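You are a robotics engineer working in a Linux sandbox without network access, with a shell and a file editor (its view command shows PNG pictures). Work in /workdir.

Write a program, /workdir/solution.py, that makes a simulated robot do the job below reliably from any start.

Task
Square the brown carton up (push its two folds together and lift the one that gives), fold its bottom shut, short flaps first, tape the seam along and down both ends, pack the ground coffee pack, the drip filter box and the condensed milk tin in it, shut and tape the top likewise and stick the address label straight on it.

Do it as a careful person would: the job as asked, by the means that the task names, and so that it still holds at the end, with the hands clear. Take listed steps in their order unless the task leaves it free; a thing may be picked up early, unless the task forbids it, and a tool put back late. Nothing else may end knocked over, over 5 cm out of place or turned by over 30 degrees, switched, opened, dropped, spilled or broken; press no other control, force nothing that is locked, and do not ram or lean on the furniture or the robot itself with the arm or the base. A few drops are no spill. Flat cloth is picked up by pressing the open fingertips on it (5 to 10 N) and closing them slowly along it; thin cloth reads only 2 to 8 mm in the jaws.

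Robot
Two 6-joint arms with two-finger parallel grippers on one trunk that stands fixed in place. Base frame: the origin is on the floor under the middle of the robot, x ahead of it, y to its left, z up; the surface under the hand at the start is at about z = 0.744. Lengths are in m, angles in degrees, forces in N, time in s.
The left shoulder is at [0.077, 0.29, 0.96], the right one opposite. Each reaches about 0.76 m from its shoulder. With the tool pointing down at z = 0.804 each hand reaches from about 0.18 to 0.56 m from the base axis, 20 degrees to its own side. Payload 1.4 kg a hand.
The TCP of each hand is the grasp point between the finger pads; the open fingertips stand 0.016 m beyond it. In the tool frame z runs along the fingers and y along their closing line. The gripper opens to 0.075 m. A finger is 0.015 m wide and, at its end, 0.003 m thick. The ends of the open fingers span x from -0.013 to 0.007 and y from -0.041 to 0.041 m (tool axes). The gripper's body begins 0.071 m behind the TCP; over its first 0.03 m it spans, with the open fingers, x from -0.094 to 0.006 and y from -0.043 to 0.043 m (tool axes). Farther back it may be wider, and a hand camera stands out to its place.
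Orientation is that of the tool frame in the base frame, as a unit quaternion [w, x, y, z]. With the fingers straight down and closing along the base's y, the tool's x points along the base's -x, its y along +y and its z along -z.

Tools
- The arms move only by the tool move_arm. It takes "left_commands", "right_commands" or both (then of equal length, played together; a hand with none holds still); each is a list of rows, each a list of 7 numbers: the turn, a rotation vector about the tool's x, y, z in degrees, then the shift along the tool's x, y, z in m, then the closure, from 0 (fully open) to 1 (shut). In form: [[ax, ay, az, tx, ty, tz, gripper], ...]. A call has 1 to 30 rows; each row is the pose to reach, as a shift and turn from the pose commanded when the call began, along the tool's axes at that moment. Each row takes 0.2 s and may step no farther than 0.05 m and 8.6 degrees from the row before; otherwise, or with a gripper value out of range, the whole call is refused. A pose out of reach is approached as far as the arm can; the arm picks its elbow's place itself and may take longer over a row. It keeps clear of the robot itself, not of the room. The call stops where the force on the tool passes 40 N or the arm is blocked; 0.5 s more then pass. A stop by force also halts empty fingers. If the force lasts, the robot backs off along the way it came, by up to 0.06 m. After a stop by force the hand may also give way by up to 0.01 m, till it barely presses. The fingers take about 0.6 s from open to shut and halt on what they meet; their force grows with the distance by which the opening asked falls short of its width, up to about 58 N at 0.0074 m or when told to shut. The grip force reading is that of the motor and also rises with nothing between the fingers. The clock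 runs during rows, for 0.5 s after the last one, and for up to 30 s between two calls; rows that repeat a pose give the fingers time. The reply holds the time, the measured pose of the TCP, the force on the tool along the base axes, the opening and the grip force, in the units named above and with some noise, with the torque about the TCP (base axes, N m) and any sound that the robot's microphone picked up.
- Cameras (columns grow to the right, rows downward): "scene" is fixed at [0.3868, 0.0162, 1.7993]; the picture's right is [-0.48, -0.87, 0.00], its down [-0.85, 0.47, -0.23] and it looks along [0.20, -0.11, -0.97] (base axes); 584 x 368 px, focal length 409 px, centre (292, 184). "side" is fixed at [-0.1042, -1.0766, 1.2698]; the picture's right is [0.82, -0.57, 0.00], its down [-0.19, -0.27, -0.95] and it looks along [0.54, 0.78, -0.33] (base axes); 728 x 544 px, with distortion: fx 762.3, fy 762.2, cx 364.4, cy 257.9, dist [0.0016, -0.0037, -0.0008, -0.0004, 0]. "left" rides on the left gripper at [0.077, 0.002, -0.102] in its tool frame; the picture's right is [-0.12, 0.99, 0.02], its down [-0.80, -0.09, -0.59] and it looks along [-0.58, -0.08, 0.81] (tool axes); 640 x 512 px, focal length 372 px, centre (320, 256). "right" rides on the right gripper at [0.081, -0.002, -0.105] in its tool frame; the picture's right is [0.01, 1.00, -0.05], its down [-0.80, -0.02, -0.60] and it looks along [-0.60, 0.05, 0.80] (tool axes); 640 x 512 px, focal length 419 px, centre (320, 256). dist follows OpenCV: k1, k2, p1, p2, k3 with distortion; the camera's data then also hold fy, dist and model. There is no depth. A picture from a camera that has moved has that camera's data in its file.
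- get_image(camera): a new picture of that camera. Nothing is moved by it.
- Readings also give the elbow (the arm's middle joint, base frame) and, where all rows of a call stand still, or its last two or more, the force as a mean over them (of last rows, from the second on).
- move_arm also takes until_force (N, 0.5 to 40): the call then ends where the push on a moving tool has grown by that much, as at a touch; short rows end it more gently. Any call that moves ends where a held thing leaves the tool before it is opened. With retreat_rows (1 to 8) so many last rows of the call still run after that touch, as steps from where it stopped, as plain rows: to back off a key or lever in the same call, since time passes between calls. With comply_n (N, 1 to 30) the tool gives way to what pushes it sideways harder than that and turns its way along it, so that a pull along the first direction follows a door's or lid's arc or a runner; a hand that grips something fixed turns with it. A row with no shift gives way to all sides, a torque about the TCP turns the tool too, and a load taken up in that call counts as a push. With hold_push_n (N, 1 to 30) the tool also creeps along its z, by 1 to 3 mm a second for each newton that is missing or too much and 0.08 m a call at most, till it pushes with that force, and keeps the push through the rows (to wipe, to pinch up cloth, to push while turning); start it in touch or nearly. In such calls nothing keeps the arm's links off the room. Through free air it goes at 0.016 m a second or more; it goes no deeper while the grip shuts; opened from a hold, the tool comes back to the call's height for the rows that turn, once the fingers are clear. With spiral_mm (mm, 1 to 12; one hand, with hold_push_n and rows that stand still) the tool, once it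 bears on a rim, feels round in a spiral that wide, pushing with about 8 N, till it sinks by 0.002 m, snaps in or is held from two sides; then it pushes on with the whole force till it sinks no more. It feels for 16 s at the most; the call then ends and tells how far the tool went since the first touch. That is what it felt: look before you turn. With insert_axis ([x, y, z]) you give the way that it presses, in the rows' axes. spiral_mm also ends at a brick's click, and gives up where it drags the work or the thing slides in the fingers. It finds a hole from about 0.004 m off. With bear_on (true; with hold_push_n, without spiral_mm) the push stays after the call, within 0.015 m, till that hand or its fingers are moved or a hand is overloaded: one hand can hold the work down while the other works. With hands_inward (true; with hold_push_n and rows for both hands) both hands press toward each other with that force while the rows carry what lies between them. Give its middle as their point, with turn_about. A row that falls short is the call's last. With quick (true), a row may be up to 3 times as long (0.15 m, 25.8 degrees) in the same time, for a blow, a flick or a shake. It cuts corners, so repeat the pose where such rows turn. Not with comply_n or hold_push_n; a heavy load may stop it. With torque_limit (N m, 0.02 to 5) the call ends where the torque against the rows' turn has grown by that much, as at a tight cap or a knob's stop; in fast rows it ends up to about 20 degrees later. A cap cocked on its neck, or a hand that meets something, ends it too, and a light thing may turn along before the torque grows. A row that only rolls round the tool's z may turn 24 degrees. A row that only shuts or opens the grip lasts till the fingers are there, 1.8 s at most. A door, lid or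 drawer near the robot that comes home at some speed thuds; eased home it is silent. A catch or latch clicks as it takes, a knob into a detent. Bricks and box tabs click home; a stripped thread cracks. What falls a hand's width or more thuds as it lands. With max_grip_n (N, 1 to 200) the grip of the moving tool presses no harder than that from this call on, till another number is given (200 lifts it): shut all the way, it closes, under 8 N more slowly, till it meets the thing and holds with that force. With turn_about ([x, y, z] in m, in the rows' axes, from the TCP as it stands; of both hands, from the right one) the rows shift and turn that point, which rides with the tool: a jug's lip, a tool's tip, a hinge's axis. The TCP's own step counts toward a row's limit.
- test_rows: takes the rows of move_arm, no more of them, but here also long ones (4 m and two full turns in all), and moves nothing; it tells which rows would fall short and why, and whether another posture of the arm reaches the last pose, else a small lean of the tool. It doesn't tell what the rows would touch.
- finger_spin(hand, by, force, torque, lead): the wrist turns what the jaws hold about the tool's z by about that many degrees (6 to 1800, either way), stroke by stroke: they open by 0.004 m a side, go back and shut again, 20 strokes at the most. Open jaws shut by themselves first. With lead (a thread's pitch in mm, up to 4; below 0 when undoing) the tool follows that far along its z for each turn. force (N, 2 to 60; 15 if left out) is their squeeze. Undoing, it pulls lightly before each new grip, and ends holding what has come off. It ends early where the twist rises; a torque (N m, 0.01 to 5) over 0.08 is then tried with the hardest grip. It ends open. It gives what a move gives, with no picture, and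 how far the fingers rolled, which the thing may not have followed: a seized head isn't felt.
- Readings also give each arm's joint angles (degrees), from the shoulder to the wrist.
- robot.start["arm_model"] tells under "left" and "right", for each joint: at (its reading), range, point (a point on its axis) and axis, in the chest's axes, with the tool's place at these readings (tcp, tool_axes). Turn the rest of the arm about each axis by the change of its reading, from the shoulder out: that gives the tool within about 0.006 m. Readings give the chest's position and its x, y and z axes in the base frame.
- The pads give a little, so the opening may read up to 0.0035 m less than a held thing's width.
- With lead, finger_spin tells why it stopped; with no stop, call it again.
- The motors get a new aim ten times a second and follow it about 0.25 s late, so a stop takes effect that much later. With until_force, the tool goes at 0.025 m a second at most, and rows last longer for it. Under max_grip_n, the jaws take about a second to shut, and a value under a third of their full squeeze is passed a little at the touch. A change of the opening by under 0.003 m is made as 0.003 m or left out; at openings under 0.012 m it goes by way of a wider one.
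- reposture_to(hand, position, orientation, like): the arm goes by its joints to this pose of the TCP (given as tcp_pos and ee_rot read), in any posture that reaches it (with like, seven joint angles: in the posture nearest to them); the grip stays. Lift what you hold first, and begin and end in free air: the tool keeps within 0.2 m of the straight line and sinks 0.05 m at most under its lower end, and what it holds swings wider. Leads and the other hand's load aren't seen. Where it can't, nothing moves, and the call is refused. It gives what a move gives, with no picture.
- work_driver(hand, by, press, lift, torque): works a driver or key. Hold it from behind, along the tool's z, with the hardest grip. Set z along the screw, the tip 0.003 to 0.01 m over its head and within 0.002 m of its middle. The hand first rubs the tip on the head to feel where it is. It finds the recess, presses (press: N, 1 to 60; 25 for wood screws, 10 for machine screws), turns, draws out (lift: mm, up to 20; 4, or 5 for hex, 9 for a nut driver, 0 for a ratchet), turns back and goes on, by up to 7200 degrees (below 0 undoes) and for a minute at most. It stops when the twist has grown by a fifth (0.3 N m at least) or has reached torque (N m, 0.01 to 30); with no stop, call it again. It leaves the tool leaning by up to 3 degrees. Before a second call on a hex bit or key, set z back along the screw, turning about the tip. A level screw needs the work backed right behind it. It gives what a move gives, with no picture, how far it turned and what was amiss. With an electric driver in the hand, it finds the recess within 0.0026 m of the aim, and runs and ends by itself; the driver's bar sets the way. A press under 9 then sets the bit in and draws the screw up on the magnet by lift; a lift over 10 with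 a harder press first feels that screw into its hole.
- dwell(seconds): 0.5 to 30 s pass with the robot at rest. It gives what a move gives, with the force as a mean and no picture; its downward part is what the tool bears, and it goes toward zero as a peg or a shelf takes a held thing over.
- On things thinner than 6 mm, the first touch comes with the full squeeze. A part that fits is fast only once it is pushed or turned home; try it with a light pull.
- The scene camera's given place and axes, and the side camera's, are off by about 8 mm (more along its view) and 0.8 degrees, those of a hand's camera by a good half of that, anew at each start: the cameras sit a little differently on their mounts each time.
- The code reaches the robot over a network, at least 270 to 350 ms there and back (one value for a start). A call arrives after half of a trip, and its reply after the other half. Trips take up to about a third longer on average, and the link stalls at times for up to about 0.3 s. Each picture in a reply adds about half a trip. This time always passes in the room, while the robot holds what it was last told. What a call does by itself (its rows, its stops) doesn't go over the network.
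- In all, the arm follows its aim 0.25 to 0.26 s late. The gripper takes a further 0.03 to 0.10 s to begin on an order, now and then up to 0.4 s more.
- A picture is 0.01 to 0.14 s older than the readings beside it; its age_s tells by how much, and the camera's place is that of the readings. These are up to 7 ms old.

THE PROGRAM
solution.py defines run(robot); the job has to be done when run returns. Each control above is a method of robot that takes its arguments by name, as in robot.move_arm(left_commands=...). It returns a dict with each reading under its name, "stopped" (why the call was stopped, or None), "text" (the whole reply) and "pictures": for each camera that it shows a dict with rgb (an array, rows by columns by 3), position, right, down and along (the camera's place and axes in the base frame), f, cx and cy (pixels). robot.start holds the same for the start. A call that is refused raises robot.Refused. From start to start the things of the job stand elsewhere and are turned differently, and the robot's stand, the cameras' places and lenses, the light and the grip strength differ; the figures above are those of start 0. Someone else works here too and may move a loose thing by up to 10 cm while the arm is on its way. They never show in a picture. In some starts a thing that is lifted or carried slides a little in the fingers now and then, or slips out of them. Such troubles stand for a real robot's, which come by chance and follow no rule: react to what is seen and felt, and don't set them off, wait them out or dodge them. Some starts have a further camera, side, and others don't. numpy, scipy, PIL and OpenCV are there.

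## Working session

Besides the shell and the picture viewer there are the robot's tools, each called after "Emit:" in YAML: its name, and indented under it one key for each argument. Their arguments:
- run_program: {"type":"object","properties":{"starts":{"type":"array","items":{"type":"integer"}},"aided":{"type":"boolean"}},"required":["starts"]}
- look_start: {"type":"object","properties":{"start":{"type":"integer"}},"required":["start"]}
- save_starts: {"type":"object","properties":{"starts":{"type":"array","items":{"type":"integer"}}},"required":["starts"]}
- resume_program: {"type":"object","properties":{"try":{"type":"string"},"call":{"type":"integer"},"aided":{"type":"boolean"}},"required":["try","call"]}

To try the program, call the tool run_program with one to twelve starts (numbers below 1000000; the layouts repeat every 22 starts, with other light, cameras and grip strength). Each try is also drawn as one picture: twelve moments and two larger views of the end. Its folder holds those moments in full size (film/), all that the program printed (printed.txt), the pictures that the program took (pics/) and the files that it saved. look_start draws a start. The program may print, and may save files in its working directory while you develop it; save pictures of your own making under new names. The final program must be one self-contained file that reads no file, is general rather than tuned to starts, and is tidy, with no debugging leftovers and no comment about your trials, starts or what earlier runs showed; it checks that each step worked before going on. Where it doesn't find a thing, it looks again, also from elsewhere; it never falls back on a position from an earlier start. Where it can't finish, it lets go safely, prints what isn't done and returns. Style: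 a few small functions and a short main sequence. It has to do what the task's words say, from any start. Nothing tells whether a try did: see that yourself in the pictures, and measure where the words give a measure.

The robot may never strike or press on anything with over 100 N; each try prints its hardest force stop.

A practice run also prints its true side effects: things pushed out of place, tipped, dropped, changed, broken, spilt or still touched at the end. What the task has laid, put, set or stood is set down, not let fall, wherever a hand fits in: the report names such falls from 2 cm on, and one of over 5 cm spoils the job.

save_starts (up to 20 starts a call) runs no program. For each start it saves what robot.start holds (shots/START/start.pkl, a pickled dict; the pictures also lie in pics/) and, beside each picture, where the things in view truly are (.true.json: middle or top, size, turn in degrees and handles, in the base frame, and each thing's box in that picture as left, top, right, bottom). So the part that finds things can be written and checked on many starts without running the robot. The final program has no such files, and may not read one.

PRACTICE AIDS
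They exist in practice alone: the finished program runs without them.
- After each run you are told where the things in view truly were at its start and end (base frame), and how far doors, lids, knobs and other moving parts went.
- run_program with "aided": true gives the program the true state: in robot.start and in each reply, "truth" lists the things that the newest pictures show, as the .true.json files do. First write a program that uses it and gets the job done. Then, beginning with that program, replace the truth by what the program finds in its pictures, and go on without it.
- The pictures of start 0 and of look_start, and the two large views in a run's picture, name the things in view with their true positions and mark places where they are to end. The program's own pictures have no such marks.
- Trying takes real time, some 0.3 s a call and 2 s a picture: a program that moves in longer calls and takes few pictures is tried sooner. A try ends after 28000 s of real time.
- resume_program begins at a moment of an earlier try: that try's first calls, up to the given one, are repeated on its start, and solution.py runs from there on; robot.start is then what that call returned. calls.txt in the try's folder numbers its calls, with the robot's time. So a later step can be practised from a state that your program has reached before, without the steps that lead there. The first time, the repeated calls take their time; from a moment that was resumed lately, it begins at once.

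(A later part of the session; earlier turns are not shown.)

View /workdir/pics/all_scene.png

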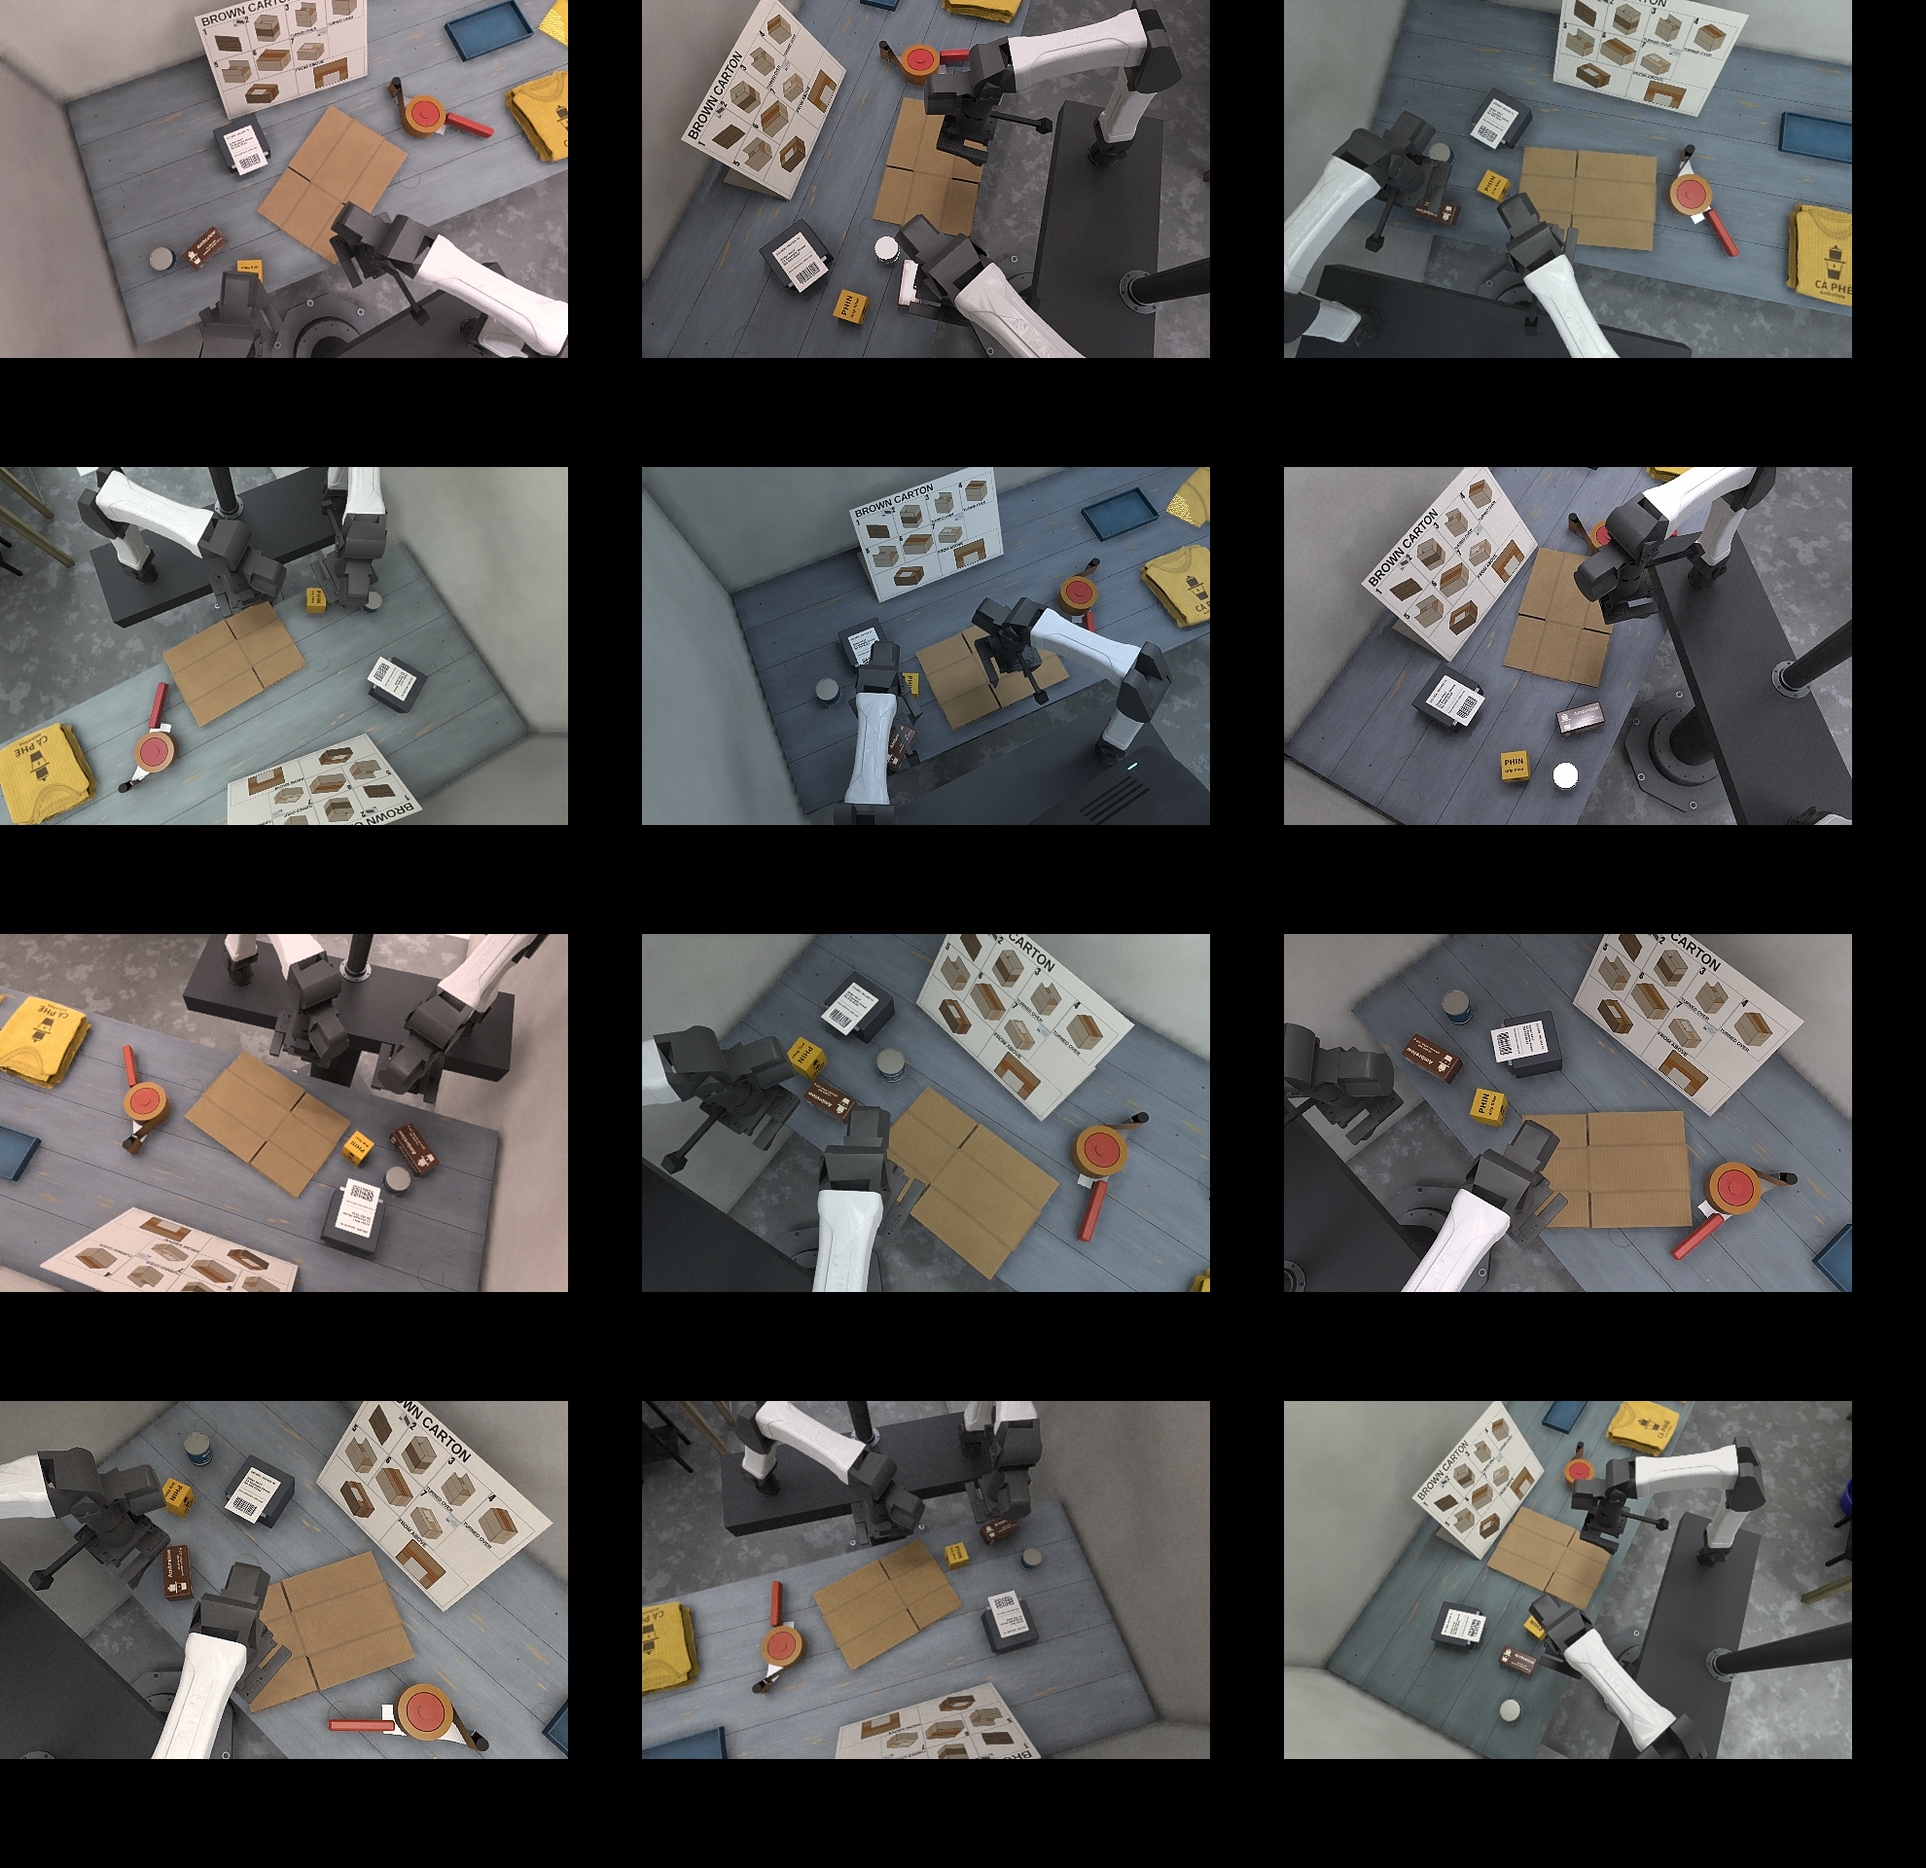

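```bash
cd /workdir && python3 -c "
from PIL import Image
ims=[Image.open(f'shots/{s}/pics/000_side.png') for s in (1,4,5,10)]
W=Image.new('RGB',(2*728,2*544))
for k,i in enumerate(ims):
    W.paste(i,((k%2)*728,(k//2)*544))
W.save('pics/all_side.png')
"
```

```text
(no output)
```

View /workdir/pics/all_side.png

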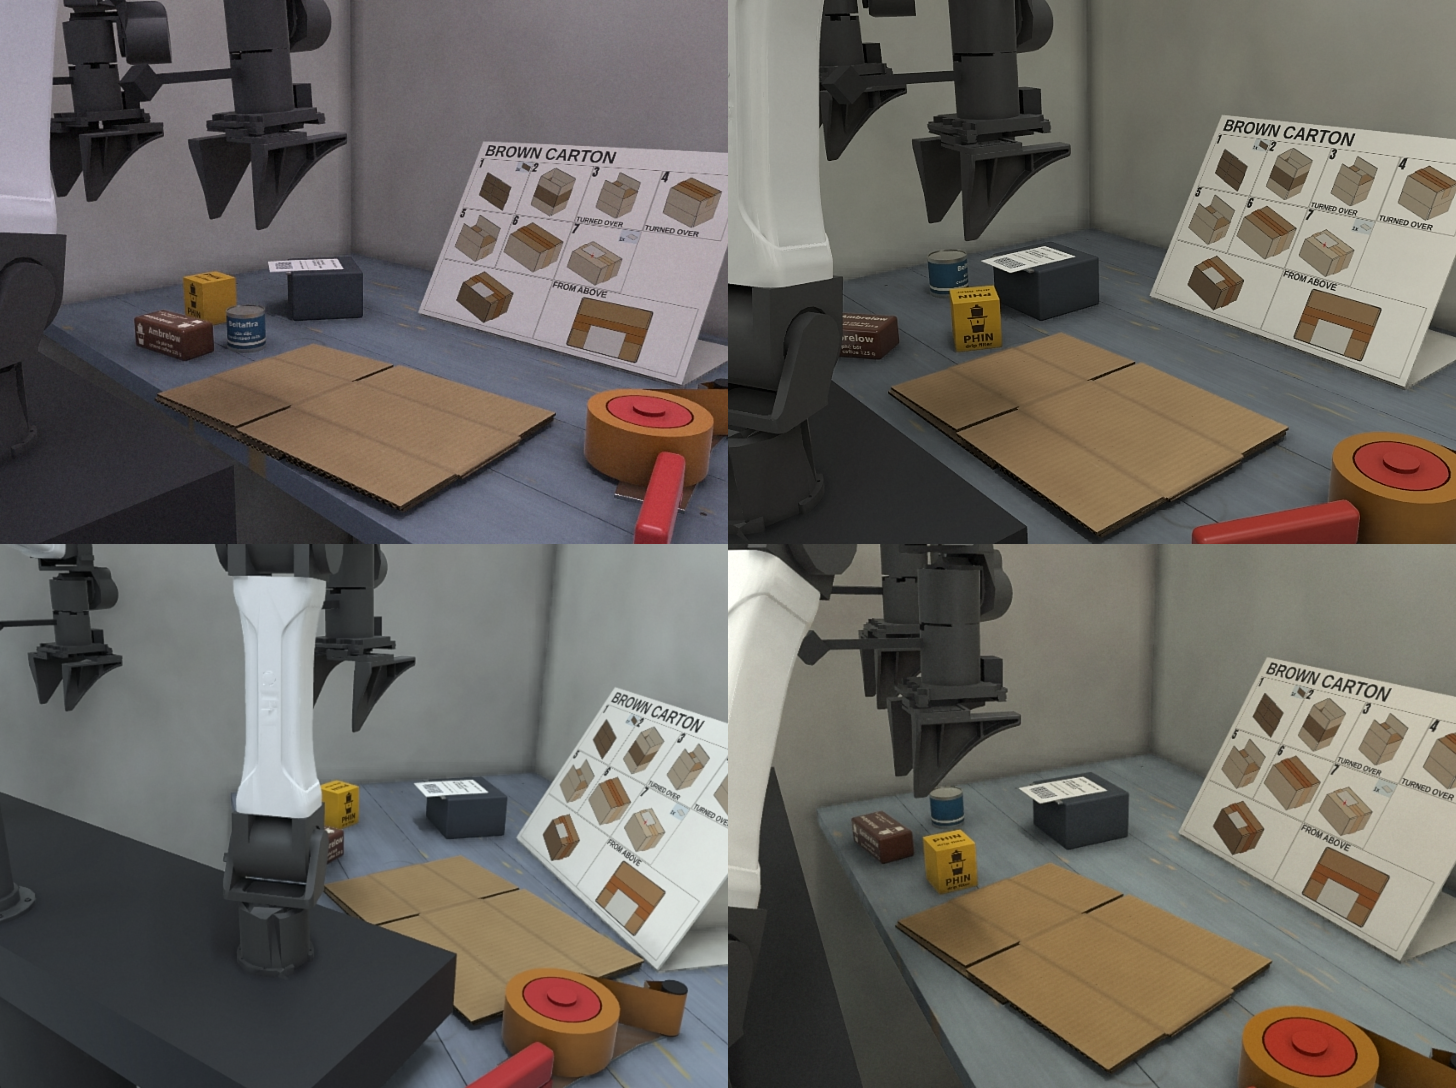

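Emit:
save_starts:
  starts: [12,13,14,15,16,17,18,19,20,21]

```text
shots/12: start.pkl, pics/000_scene.true.json, pics/000_right.true.json, pics/000_left.true.json, pics/000_side.true.json
shots/13: start.pkl, pics/000_scene.true.json, pics/000_right.true.json, pics/000_left.true.json, pics/000_side.true.json
shots/14: start.pkl, pics/000_scene.true.json, pics/000_right.true.json, pics/000_left.true.json, pics/000_side.true.json
shots/15: start.pkl, pics/000_scene.true.json, pics/000_right.true.json, pics/000_left.true.json, pics/000_side.true.json
shots/16: start.pkl, pics/000_scene.true.json, pics/000_right.true.json, pics/000_left.true.json, pics/000_side.true.json
shots/17: start.pkl, pics/000_scene.true.json, pics/000_right.true.json, pics/000_left.true.json, pics/000_side.true.json
shots/18: start.pkl, pics/000_scene.true.json, pics/000_right.true.json, pics/000_left.true.json, pics/000_side.true.json
shots/19: start.pkl, pics/000_scene.true.json, pics/000_right.true.json, pics/000_left.true.json, pics/000_side.true.json
shots/20: start.pkl, pics/000_scene.true.json, pics/000_right.true.json, pics/000_left.true.json, pics/000_side.true.json
shots/21: start.pkl, pics/000_scene.true.json, pics/000_right.true.json, pics/000_left.true.json, pics/000_side.true.json
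```

```bash
cd /workdir && cat > solution.py <<'EOF'
import os, time, sys
import numpy as np
def run(robot):
    print(os.getcwd(), sys.version)
    t=time.time()
    r=robot.move_arm(right_commands=[[0,0,0,0,-0.03*k,-0.005*k,0] for k in range(1,11)])
    print(time.time()-t, r['text'], list(r.keys()), list(r['pictures'].keys()))
    t=time.time()
    r=robot.get_image(camera='right')
    print(time.time()-t, r['text'], list(r.keys()), list(r['pictures'].keys()))
    print(r.get('truth'))
    t=time.time()
    r=robot.dwell(seconds=1)
    print(time.time()-t, r['text'], list(r.keys()))
    r=robot.test_rows(right_commands=[[0,0,0,-0.6,0,0,0]])
    print(r)
EOF
```

```text
(no output)
```

Emit:
run_program:
  starts: [0]
  aided: true

```text
start 0: the program ran to its end; ended at 5 s after 4 calls; force stops 0; side effects: none; picture: runs/003_start0/film.png
truly, at the start (base frame, m): brown carton middle [0.49, -0.149, 0.745], turned -63.0 degrees; ground coffee pack middle [0.527, 0.162, 0.765], turned -74.0 degrees; brown carton inside top [0.451, -0.17, 0.822], turned -63.0 degrees; drip filter box middle [0.418, 0.088, 0.777], turned 64.0 degrees; condensed milk tin middle [0.551, 0.265, 0.771], turned 113.0 degrees; address label middle [0.696, -0.044, 0.819], turned -95.0 degrees; brown carton left bottom flap middle [0.399, -0.157, 0.752], turned to 0.0 degrees (shut 90.0, open 0.0); brown carton front bottom flap middle [0.411, -0.19, 0.745], turned to 0.0 degrees (shut 90.0, open 0.0); brown carton left wall middle [0.474, -0.118, 0.752], turned to 2.0 degrees (shut 90.0, open 0.0); brown carton back bottom flap middle [0.479, -0.323, 0.754], turned to 0.0 degrees (shut 90.0, open 0.0); brown carton left top flap middle [0.55, -0.08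, 0.752], turned to 0.0 degrees (shut 90.0, open 0.0); brown carton front top flap middle [0.569, -0.109, 0.745], turned to 0.0 degrees (shut 90.0, open 0.0); brown carton right bottom flap middle [0.499, -0.353, 0.748], turned to -0.0 degrees (shut 90.0, open 0.0); brown carton back wall middle [0.559, -0.283, 0.754], turned to 178.0 degrees (shut 90.0, open 0.0); brown carton right wall middle [0.575, -0.314, 0.748], turned to 2.0 degrees (shut 90.0, open 0.0); brown carton back top flap middle [0.638, -0.242, 0.754], turned to 0.0 degrees (shut 90.0, open 0.0)
truly, at the end (base frame, m): brown carton middle [0.49, -0.149, 0.745], turned -63.0 degrees; ground coffee pack middle [0.527, 0.162, 0.765], turned -74.0 degrees; brown carton inside top [0.451, -0.17, 0.822], turned -63.0 degrees; drip filter box middle [0.418, 0.088, 0.777], turned 64.0 degrees; condensed milk tin middle [0.551, 0.265, 0.771], turned 113.0 degrees; address label middle [0.696, -0.044, 0.819], turned -95.0 degrees; brown carton back bottom flap middle [0.479, -0.323, 0.754], turned to 0.0 degrees (shut 90.0, open 0.0); brown carton right bottom flap middle [0.499, -0.353, 0.748], turned to -0.0 degrees (shut 90.0, open 0.0); red tape gun middle [0.541, -0.551, 0.773], turned 39.0 degrees; brown carton left bottom flap middle [0.399, -0.157, 0.752], turned to 0.0 degrees (shut 90.0, open 0.0); brown carton left wall middle [0.474, -0.118, 0.752], turned to 2.0 degrees (shut 90.0, open 0.0); brown carton left top flap middle [0.55, -0.08, 0.752], turned to 0.0 degrees (shut 90.0, open 0.0); brown carton front bottom flap middle [0.411, -0.19, 0.745], turned to 0.0 degrees (shut 90.0, open 0.0); brown carton back wall middle [0.559, -0.283, 0.754], turned to 178.0 degrees (shut 90.0, open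 0.0); brown carton right wall middle [0.575, -0.314, 0.748], turned to 2.0 degrees (shut 90.0, open 0.0); brown carton front top flap middle [0.569, -0.109, 0.745], turned to 0.0 degrees (shut 90.0, open 0.0)
truly, parts that move: brown carton left bottom flap turns from 90 (shut) to 0 (open) degrees: 0 at the start, 0 to 0 on the way, 0 at the end; brown carton front bottom flap turns from 90 (shut) to 0 (open) degrees: 0 at the start, 0 to 0 on the way, 0 at the end; brown carton left wall turns from 90 (shut) to 0 (open) degrees: 2 at the start, 2 to 2 on the way, 2 at the end; brown carton back bottom flap turns from 90 (shut) to 0 (open) degrees: 0 at the start, 0 to 0 on the way, 0 at the end; brown carton left top flap turns from 90 (shut) to 0 (open) degrees: 0 at the start, 0 to 0 on the way, 0 at the end; brown carton front top flap turns from 90 (shut) to 0 (open) degrees: 0 at the start, 0 to 0 on the way, 0 at the end; brown carton right bottom flap turns from 90 (shut) to 0 (open) degrees: -0 at the start, -0 to -0 on the way, -0 at the end; brown carton back wall turns from 90 (shut) to 0 (open) degrees: 178 at the start, 178 to 178 on the way, 178 at the end
yaw': 64.0, 'tilt': 0, 'foot_top_z': [0.744, 0.811]}, {'name': 'condensed milk tin', 'centre': [0.551, 0.265, 0.771], 'size': [0.055, 0.055, 0.056], 'yaw': 113.0, 'tilt': 0, 'foot_top_z': [0.744, 0.799]}, {'name': 'address label', 'centre': [0.696, -0.044, 0.819], 'size': [0.076, 0.114, 0.0], 'yaw': -95.0, 'tilt': 0, 'foot_top_z': [0.818, 0.819]}, {'name': 'brown carton back bottom flap', 'centre': [0.479, -0.323, 0.754], 'handles': [[0.469, -0.369, 0.754]], 'moves': 'turns', 'axis': [0.46, -0.89, 0.0], 'pivot': [0.513, -0.306, 0.754], 'now': 0.0, 'shut_open': [90.0, 0.0]}, {'name': 'brown carton right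 bottom flap', 'centre': [0.499, -0.353, 0.748], 'handles': [[0.462, -0.345, 0.747]], 'moves': 'turns', 'axis': [-0.46, 0.89, -0.03], 'pivot': [0.533, -0.335, 0.748], 'now': -0.0, 'shut_open': [90.0, 0.0]}, {'name': 'red tape gun', 'centre': [0.541, -0.551, 0.773], 'size': [0.307, 0.125, 0.058], 'yaw': 39.0, 'tilt': 0, 'foot_top_z': [0.744, 0.802], 'handles': [[0.478, -0.623, 0.773]]}, {'name': 'brown carton left bottom flap', 'centre': [0.399, -0.157, 0.752], 'handles': [[0.383, -0.192, 0.753]], 'moves': 'turns', 'axis': [0.46, -0.89, 0.03], 'pivot': [0.433, -0.14, 0.752], 'now': 0.0, 'shut_open': [90.0, 0.0]}, {'name': 'brown carton left wall', 'centre': [0.474, -0.118, 0.752], 'moves': 'turns', 'axis': [-0.89, -0.46, 0.0], 'pivot': [0.508, -0.185, 0.753], 'now': 2.0, 'shut_open': [90.0, 0.0]}, {'name': 'brown carton left top flap', 'centre': [0.55, -0.08, 0.752], 'handles': [[0.576, -0.066, 0.752]], 'moves': 'turns', 'axis': [-0.46, 0.89, -0.03], 'pivot': [0.516, -0.097, 0.752], 'now': 0.0, 'shut_open': [90.0, 0.0]}, {'name': 'brown carton front bottom flap', 'centre': [0.411, -0.19, 0.745], 'handles': [[0.368, -0.172, 0.745]], 'moves': 'turns', 'axis': [-0.46, 0.89, 0.0], 'pivot': [0.445, -0.173, 0.745], 'now': 0.0, 'shut_open': [90.0, 0.0]}, {'name': 'brown carton back wall', 'centre': [0.559, -0.283, 0.754], 'moves': 'turns', 'axis': [-0.89, -0.46, 0.0], 'pivot': [0.609, -0.381, 0.753], 'now': 178.0, 'shut_open': [90.0, 0.0]}, {'name': 'brown carton right wall', 'centre': [0.575, -0.314, 0.748], 'moves': 'turns', 'axis': [-0.89, -0.46, 0.0], 'pivot': [0.54, -0.247, 0.747], 'now': 2.0, 'shut_open': [90.0, 0.0]}, {'name': 'brown carton front top flap', 'centre': [0.569, -0.109, 0.745], 'handles': [[0.596, -0.095, 0.745]], 'moves': 'turns', 'axis': [0.46, -0.89, 0.0],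 'pivot': [0.535, -0.126, 0.745], 'now': 0.0, 'shut_open': [90.0, 0.0]}], 'pictures': {}}
```

```bash
cd /workdir; ls -R runs/003_start0; cut -c1-600 runs/003_start0/printed.txt | grep -v "^left_\|^chest" ; cat runs/003_start0/calls.txt | cut -c1-300
```

```text
runs/003_start0:
calls.txt
film
film.png
pics
printed.txt
solution.py

runs/003_start0/film:
00_0s.png
01_0s.png
02_0s.png
03_5s.png
04_5s.png
05_5s.png
06_5s.png
07_5s.png
08_5s.png
09_5s.png
10_5s.png
11_5s.png

runs/003_start0/pics:
000_left.json
000_left.png
000_right.json
000_right.png
000_scene.json
000_scene.png
000_side.json
000_side.png
002_right.json
002_right.png
/workdir/runs/003_start0 3.13.15 (main, Aug  5 2026, 12:25:43) [GCC 15.3.0]
1.8489744663238525 time_s: 2.7
right_tcp_pos: [0.3032, -0.4477, 1.0235]
right_ee_rot: [0.004, 0.007, 1.0, -0.003]
right_wrist_force: [-2.8, 2.6, -1.3]
right_torque: [-0.04, -0.05, -0.07]
right_finger_gap: 0.075
right_gripper_force: 0.0
right_joint angles: [-27.3, 11.5, 0.0, 81.9, 86.0, 90.0, -26.5]
right_elbow: [0.1241, -0.333, 1.2189]
right joints allow a turn about the tool's z of: [150.0, -90.0]
0.7761139869689941 taken ['stopped', 'text', 'taken', 'truth', 'pictures'] ['right']
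[{'name': 'brown carton', 'centre': [0.49, -0.149, 0.745], 'size': [0.22, 0.101, 0.004], 'yaw': -63.0, 'tilt': 0, 'foot_top_z': [0.744, 0.747]}, {'name': 'ground coffee pack', 'centre': [0.527, 0.162, 0.765], 'size': [0.107, 0.052, 0.043], 'yaw': -74.0, 'tilt': 0, 'foot_top_z': [0.744, 0.787]}, {'name': 'brown carton inside', 'top': [0.451, -0.17, 0.822], 'size': [0.208, 0.138], 'yaw': -63.0}, {'name': 'drip filter box', 'centre': [0.418, 0.088, 0.777], 'size': [0.058, 0.058, 0.067], 'yaw': 64.0, 'tilt': 0, 'foot_top_z': [0.744, 0.811]}, {'name': 'condensed milk tin', 'centre': [0.551, 0.265, 
1.1764106750488281 time_s: 5.0
right_tcp_pos: [0.3012, -0.4477, 1.0236]
right_ee_rot: [0.001, 0.0, 1.0, 0.0]
right_wrist_force: [-3.4, 1.5, -2.1]
right_mean force: [-3.28, 1.7, -2.34]
right_torque: [-0.09, 0.01, -0.01]
right_finger_gap: 0.075
right_gripper_force: 0.0
right_joint angles: [-27.4, 11.5, 0.0, 81.9, 86.5, 90.0, -27.4]
right_elbow: [0.1251, -0.3331, 1.2188]
{'stopped': None, 'text': 'right hand would fall short: row 1 (row 1: joint 4 at its end (1 is at the shoulder); short by 0.571 m and 0.0 degrees; no clear posture reaches the last pose from here)', 'right hand would fall short': 'row 1 (row 1: joint 4 at its end (1 is at the shoulder); short by 0.571 m and 0.0 degrees; no clear posture reaches the last pose from here)', 'truth': [{'name': 'brown carton', 'centre': [0.49, -0.149, 0.745], 'size': [0.22, 0.101, 0.004], 'yaw': -63.0, 'tilt': 0, 'foot_top_z': [0.744, 0.747]}, {'name': 'ground coffee pack', 'centre': [0.527, 0.162, 0.765], 'size': 
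1 2.7 s move_arm
2 3.0 s get_image
3 5.0 s dwell
4 5.3 s test_rows
```

View /workdir/runs/003_start0/film.png

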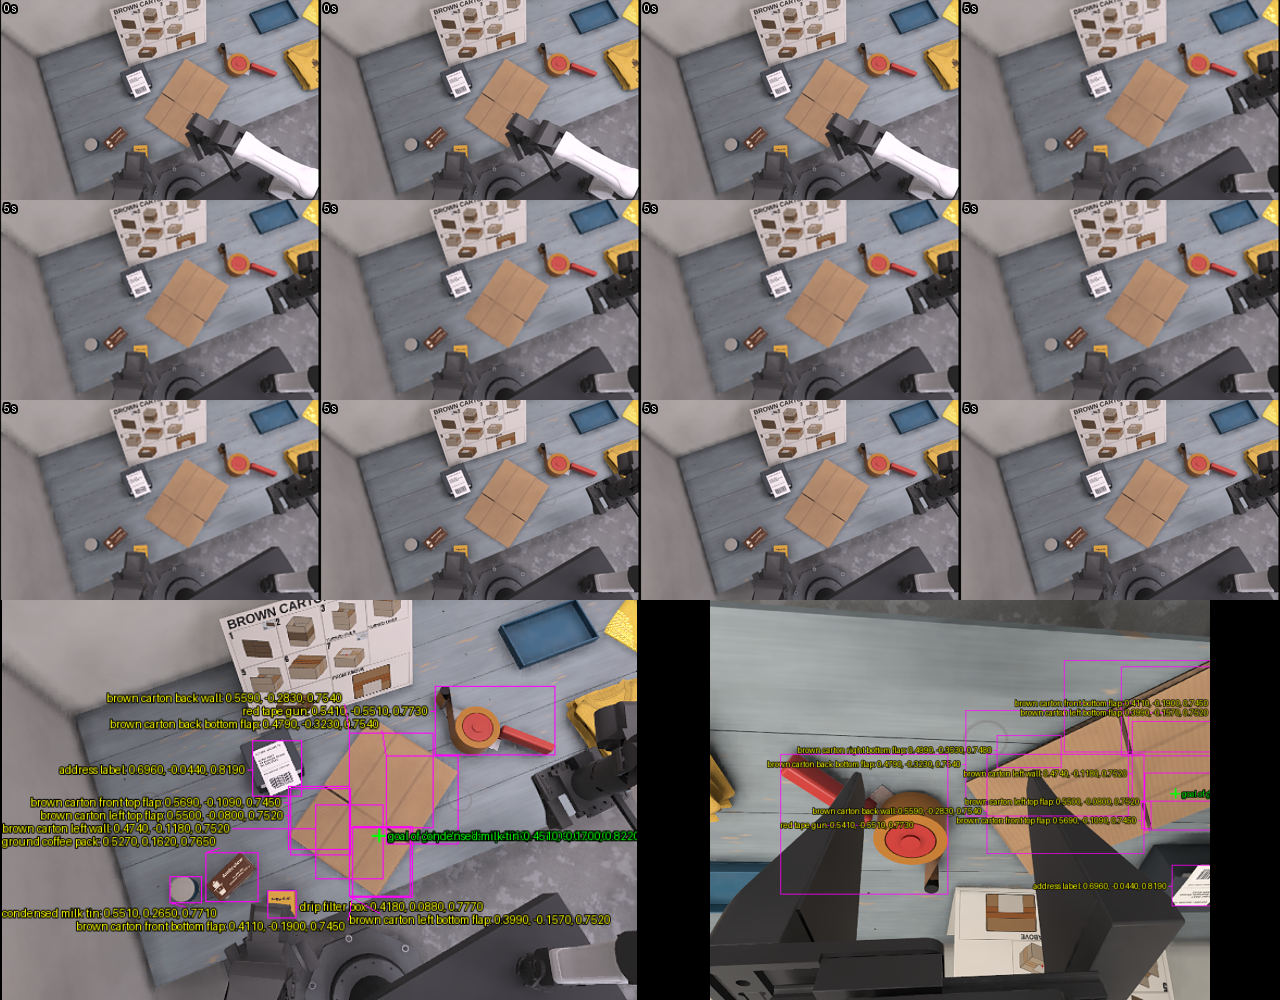

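```bash
mkdir -p /workdir/dev && cd /workdir && cat > dev/util.py <<'EOF'
import pickle, json, numpy as np, cv2
def load(s):
    d=pickle.load(open(f'/workdir/shots/{s}/start.pkl','rb'))
    seen={}
    for c in d['pictures']:
        for t in json.load(open(f'/workdir/shots/{s}/pics/000_{c}.true.json'))['things']: seen[t['name']]=t
    return d,seen
def proj(p,P):
    D=np.asarray(P,float)-np.array(p['position'])
    z=D@np.array(p['along'])
    return np.stack([p['cx']+p['f']*(D@np.array(p['right']))/z, p['cy']+p.get('fy',p['f'])*(D@np.array(p['down']))/z],-1)
def ortho(p,z,x0=0.0,x1=1.0,y0=-0.8,y1=0.6,res=0.003):
    xs=np.arange(x1,x0,-res); ys=np.arange(y1,y0,-res)
    X,Y=np.meshgrid(xs,ys,indexing='ij')
    uv=proj(p,np.stack([X,Y,np.full_like(X,z)],-1)).astype(np.float32)
    return cv2.remap(p['rgb'],uv[...,0],uv[...,1],cv2.INTER_LINEAR)
EOF
python3 -c "
import sys; sys.path.insert(0,'dev')
from util import *
ims=[]
for s in range(22):
    d,T=load(s)
    z=T['ground coffee pack']['foot_top_z'][0]
    im=ortho(d['pictures']['scene'],z,res=0.0036).copy()
    for y in (0.3,-0.3): cv2.circle(im,(int((0.6-y)/0.0036),int((1-0.06)/0.0036)),4,(255,0,0),-1)
    cv2.putText(im,str(s),(5,20),0,0.7,(255,255,0),2)
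    ims.append(im)
    g=T.get('red tape gun',{})
    print(s,z,T['brown carton inside']['top'][:2],T['brown carton inside']['yaw'],T['brown carton inside']['size'],'gun',g.get('centre'),g.get('yaw'),'lab',T['address label']['centre'][:2],T['address label']['yaw'], list(d['pictures']), d['pictures']['scene'].get('dist'))
while len(ims)<25: ims.append(np.zeros_like(ims[0]))
W=np.vstack([np.hstack(ims[i*5:i*5+5]) for i in range(5)])
cv2.imwrite('pics/all_ortho.png',W[...,::-1])
"
```

```text
0 0.744 [0.451, -0.17] -63.0 [0.208, 0.138] gun None None lab [0.696, -0.044] -95.0 ['scene', 'right', 'left', 'side'] None
1 0.741 [0.403, -0.155] -87.0 [0.208, 0.138] gun None None lab [0.682, 0.113] -126.0 ['scene', 'right', 'left', 'side'] None
2 0.735 [0.413, -0.063] -83.0 [0.208, 0.138] gun None None lab [0.594, 0.145] -108.0 ['scene', 'right', 'left', 'side'] None
3 0.749 [0.32, -0.096] -83.0 [0.208, 0.138] gun None None lab [0.615, 0.224] -56.0 ['scene', 'right', 'left', 'side'] None
4 0.742 [0.368, -0.103] -91.0 [0.208, 0.138] gun None None lab [0.578, 0.123] -92.0 ['scene', 'right', 'left', 'side'] None
5 0.748 [0.392, -0.244] -117.0 [0.208, 0.138] gun [0.196, -0.513, 0.777] -16.0 lab [0.707, -0.139] -133.0 ['scene', 'right', 'left', 'side'] None
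6 0.742 [0.392, -0.037] -111.0 [0.208, 0.138] gun None None lab [0.583, 0.144] -93.0 ['scene', 'right', 'left', 'side'] None
7 0.746 [0.45, -0.149] -97.0 [0.208, 0.138] gun None None lab [0.677, 0.175] -96.0 ['scene', 'right', 'left', 'side'] None
8 0.741 [0.463, -0.249] -44.0 [0.208, 0.138] gun None None lab [0.608, 0.057] -123.0 ['scene', 'right', 'left', 'side'] None
9 0.736 [0.411, -0.196] -31.0 [0.208, 0.138] gun None None lab [0.629, 0.093] -80.0 ['scene', 'right', 'left', 'side'] None
10 0.736 [0.371, 0.023] -72.0 [0.208, 0.138] gun None None lab [0.564, 0.277] -87.0 ['scene', 'right', 'left', 'side'] None
11 0.732 [0.452, -0.221] -5.0 [0.208, 0.138] gun [0.515, -0.49, 0.761] -43.0 lab [0.68, 0.145] -82.0 ['scene', 'right', 'left', 'side'] None
12 0.737 [0.437, -0.129] -129.0 [0.208, 0.138] gun [0.214, -0.468, 0.766] 16.0 lab [0.653, -0.032] -117.0 ['scene', 'right', 'left', 'side'] None
13 0.736 [0.251, -0.175] -116.0 [0.208, 0.138] gun None None lab [0.618, -0.157] -129.0 ['scene', 'right', 'left', 'side'] None
14 0.732 [0.43, -0.175] -99.0 [0.208, 0.138] gun None None lab [0.71, 0.072] -97.0 ['scene', 'right', 'left', 'side'] None
15 0.744 [0.447, -0.087] -56.0 [0.208, 0.138] gun None None lab [0.677, 0.185] -93.0 ['scene', 'right', 'left', 'side'] None
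16 0.734 [0.392, -0.106] -79.0 [0.208, 0.138] gun None None lab [0.669, 0.129] -115.0 ['scene', 'right', 'left', 'side'] None
17 0.736 [0.435, -0.099] -97.0 [0.208, 0.138] gun None None lab [0.639, 0.089] -97.0 ['scene', 'right', 'left', 'side'] None
18 0.731 [0.415, -0.121] -81.0 [0.208, 0.138] gun None None lab [0.674, 0.119] -95.0 ['scene', 'right', 'left', 'side'] None
19 0.734 [0.441, -0.103] -13.0 [0.208, 0.138] gun None None lab [0.634, 0.203] -118.0 ['scene', 'right', 'left', 'side'] None
20 0.745 [0.384, -0.059] -68.0 [0.208, 0.138] gun None None lab [0.594, 0.256] -80.0 ['scene', 'right', 'left', 'side'] None
21 0.737 [0.45, -0.091] -32.0 [0.208, 0.138] gun None None lab [0.641, 0.156] -86.0 ['scene', 'right', 'left', 'side'] None
```

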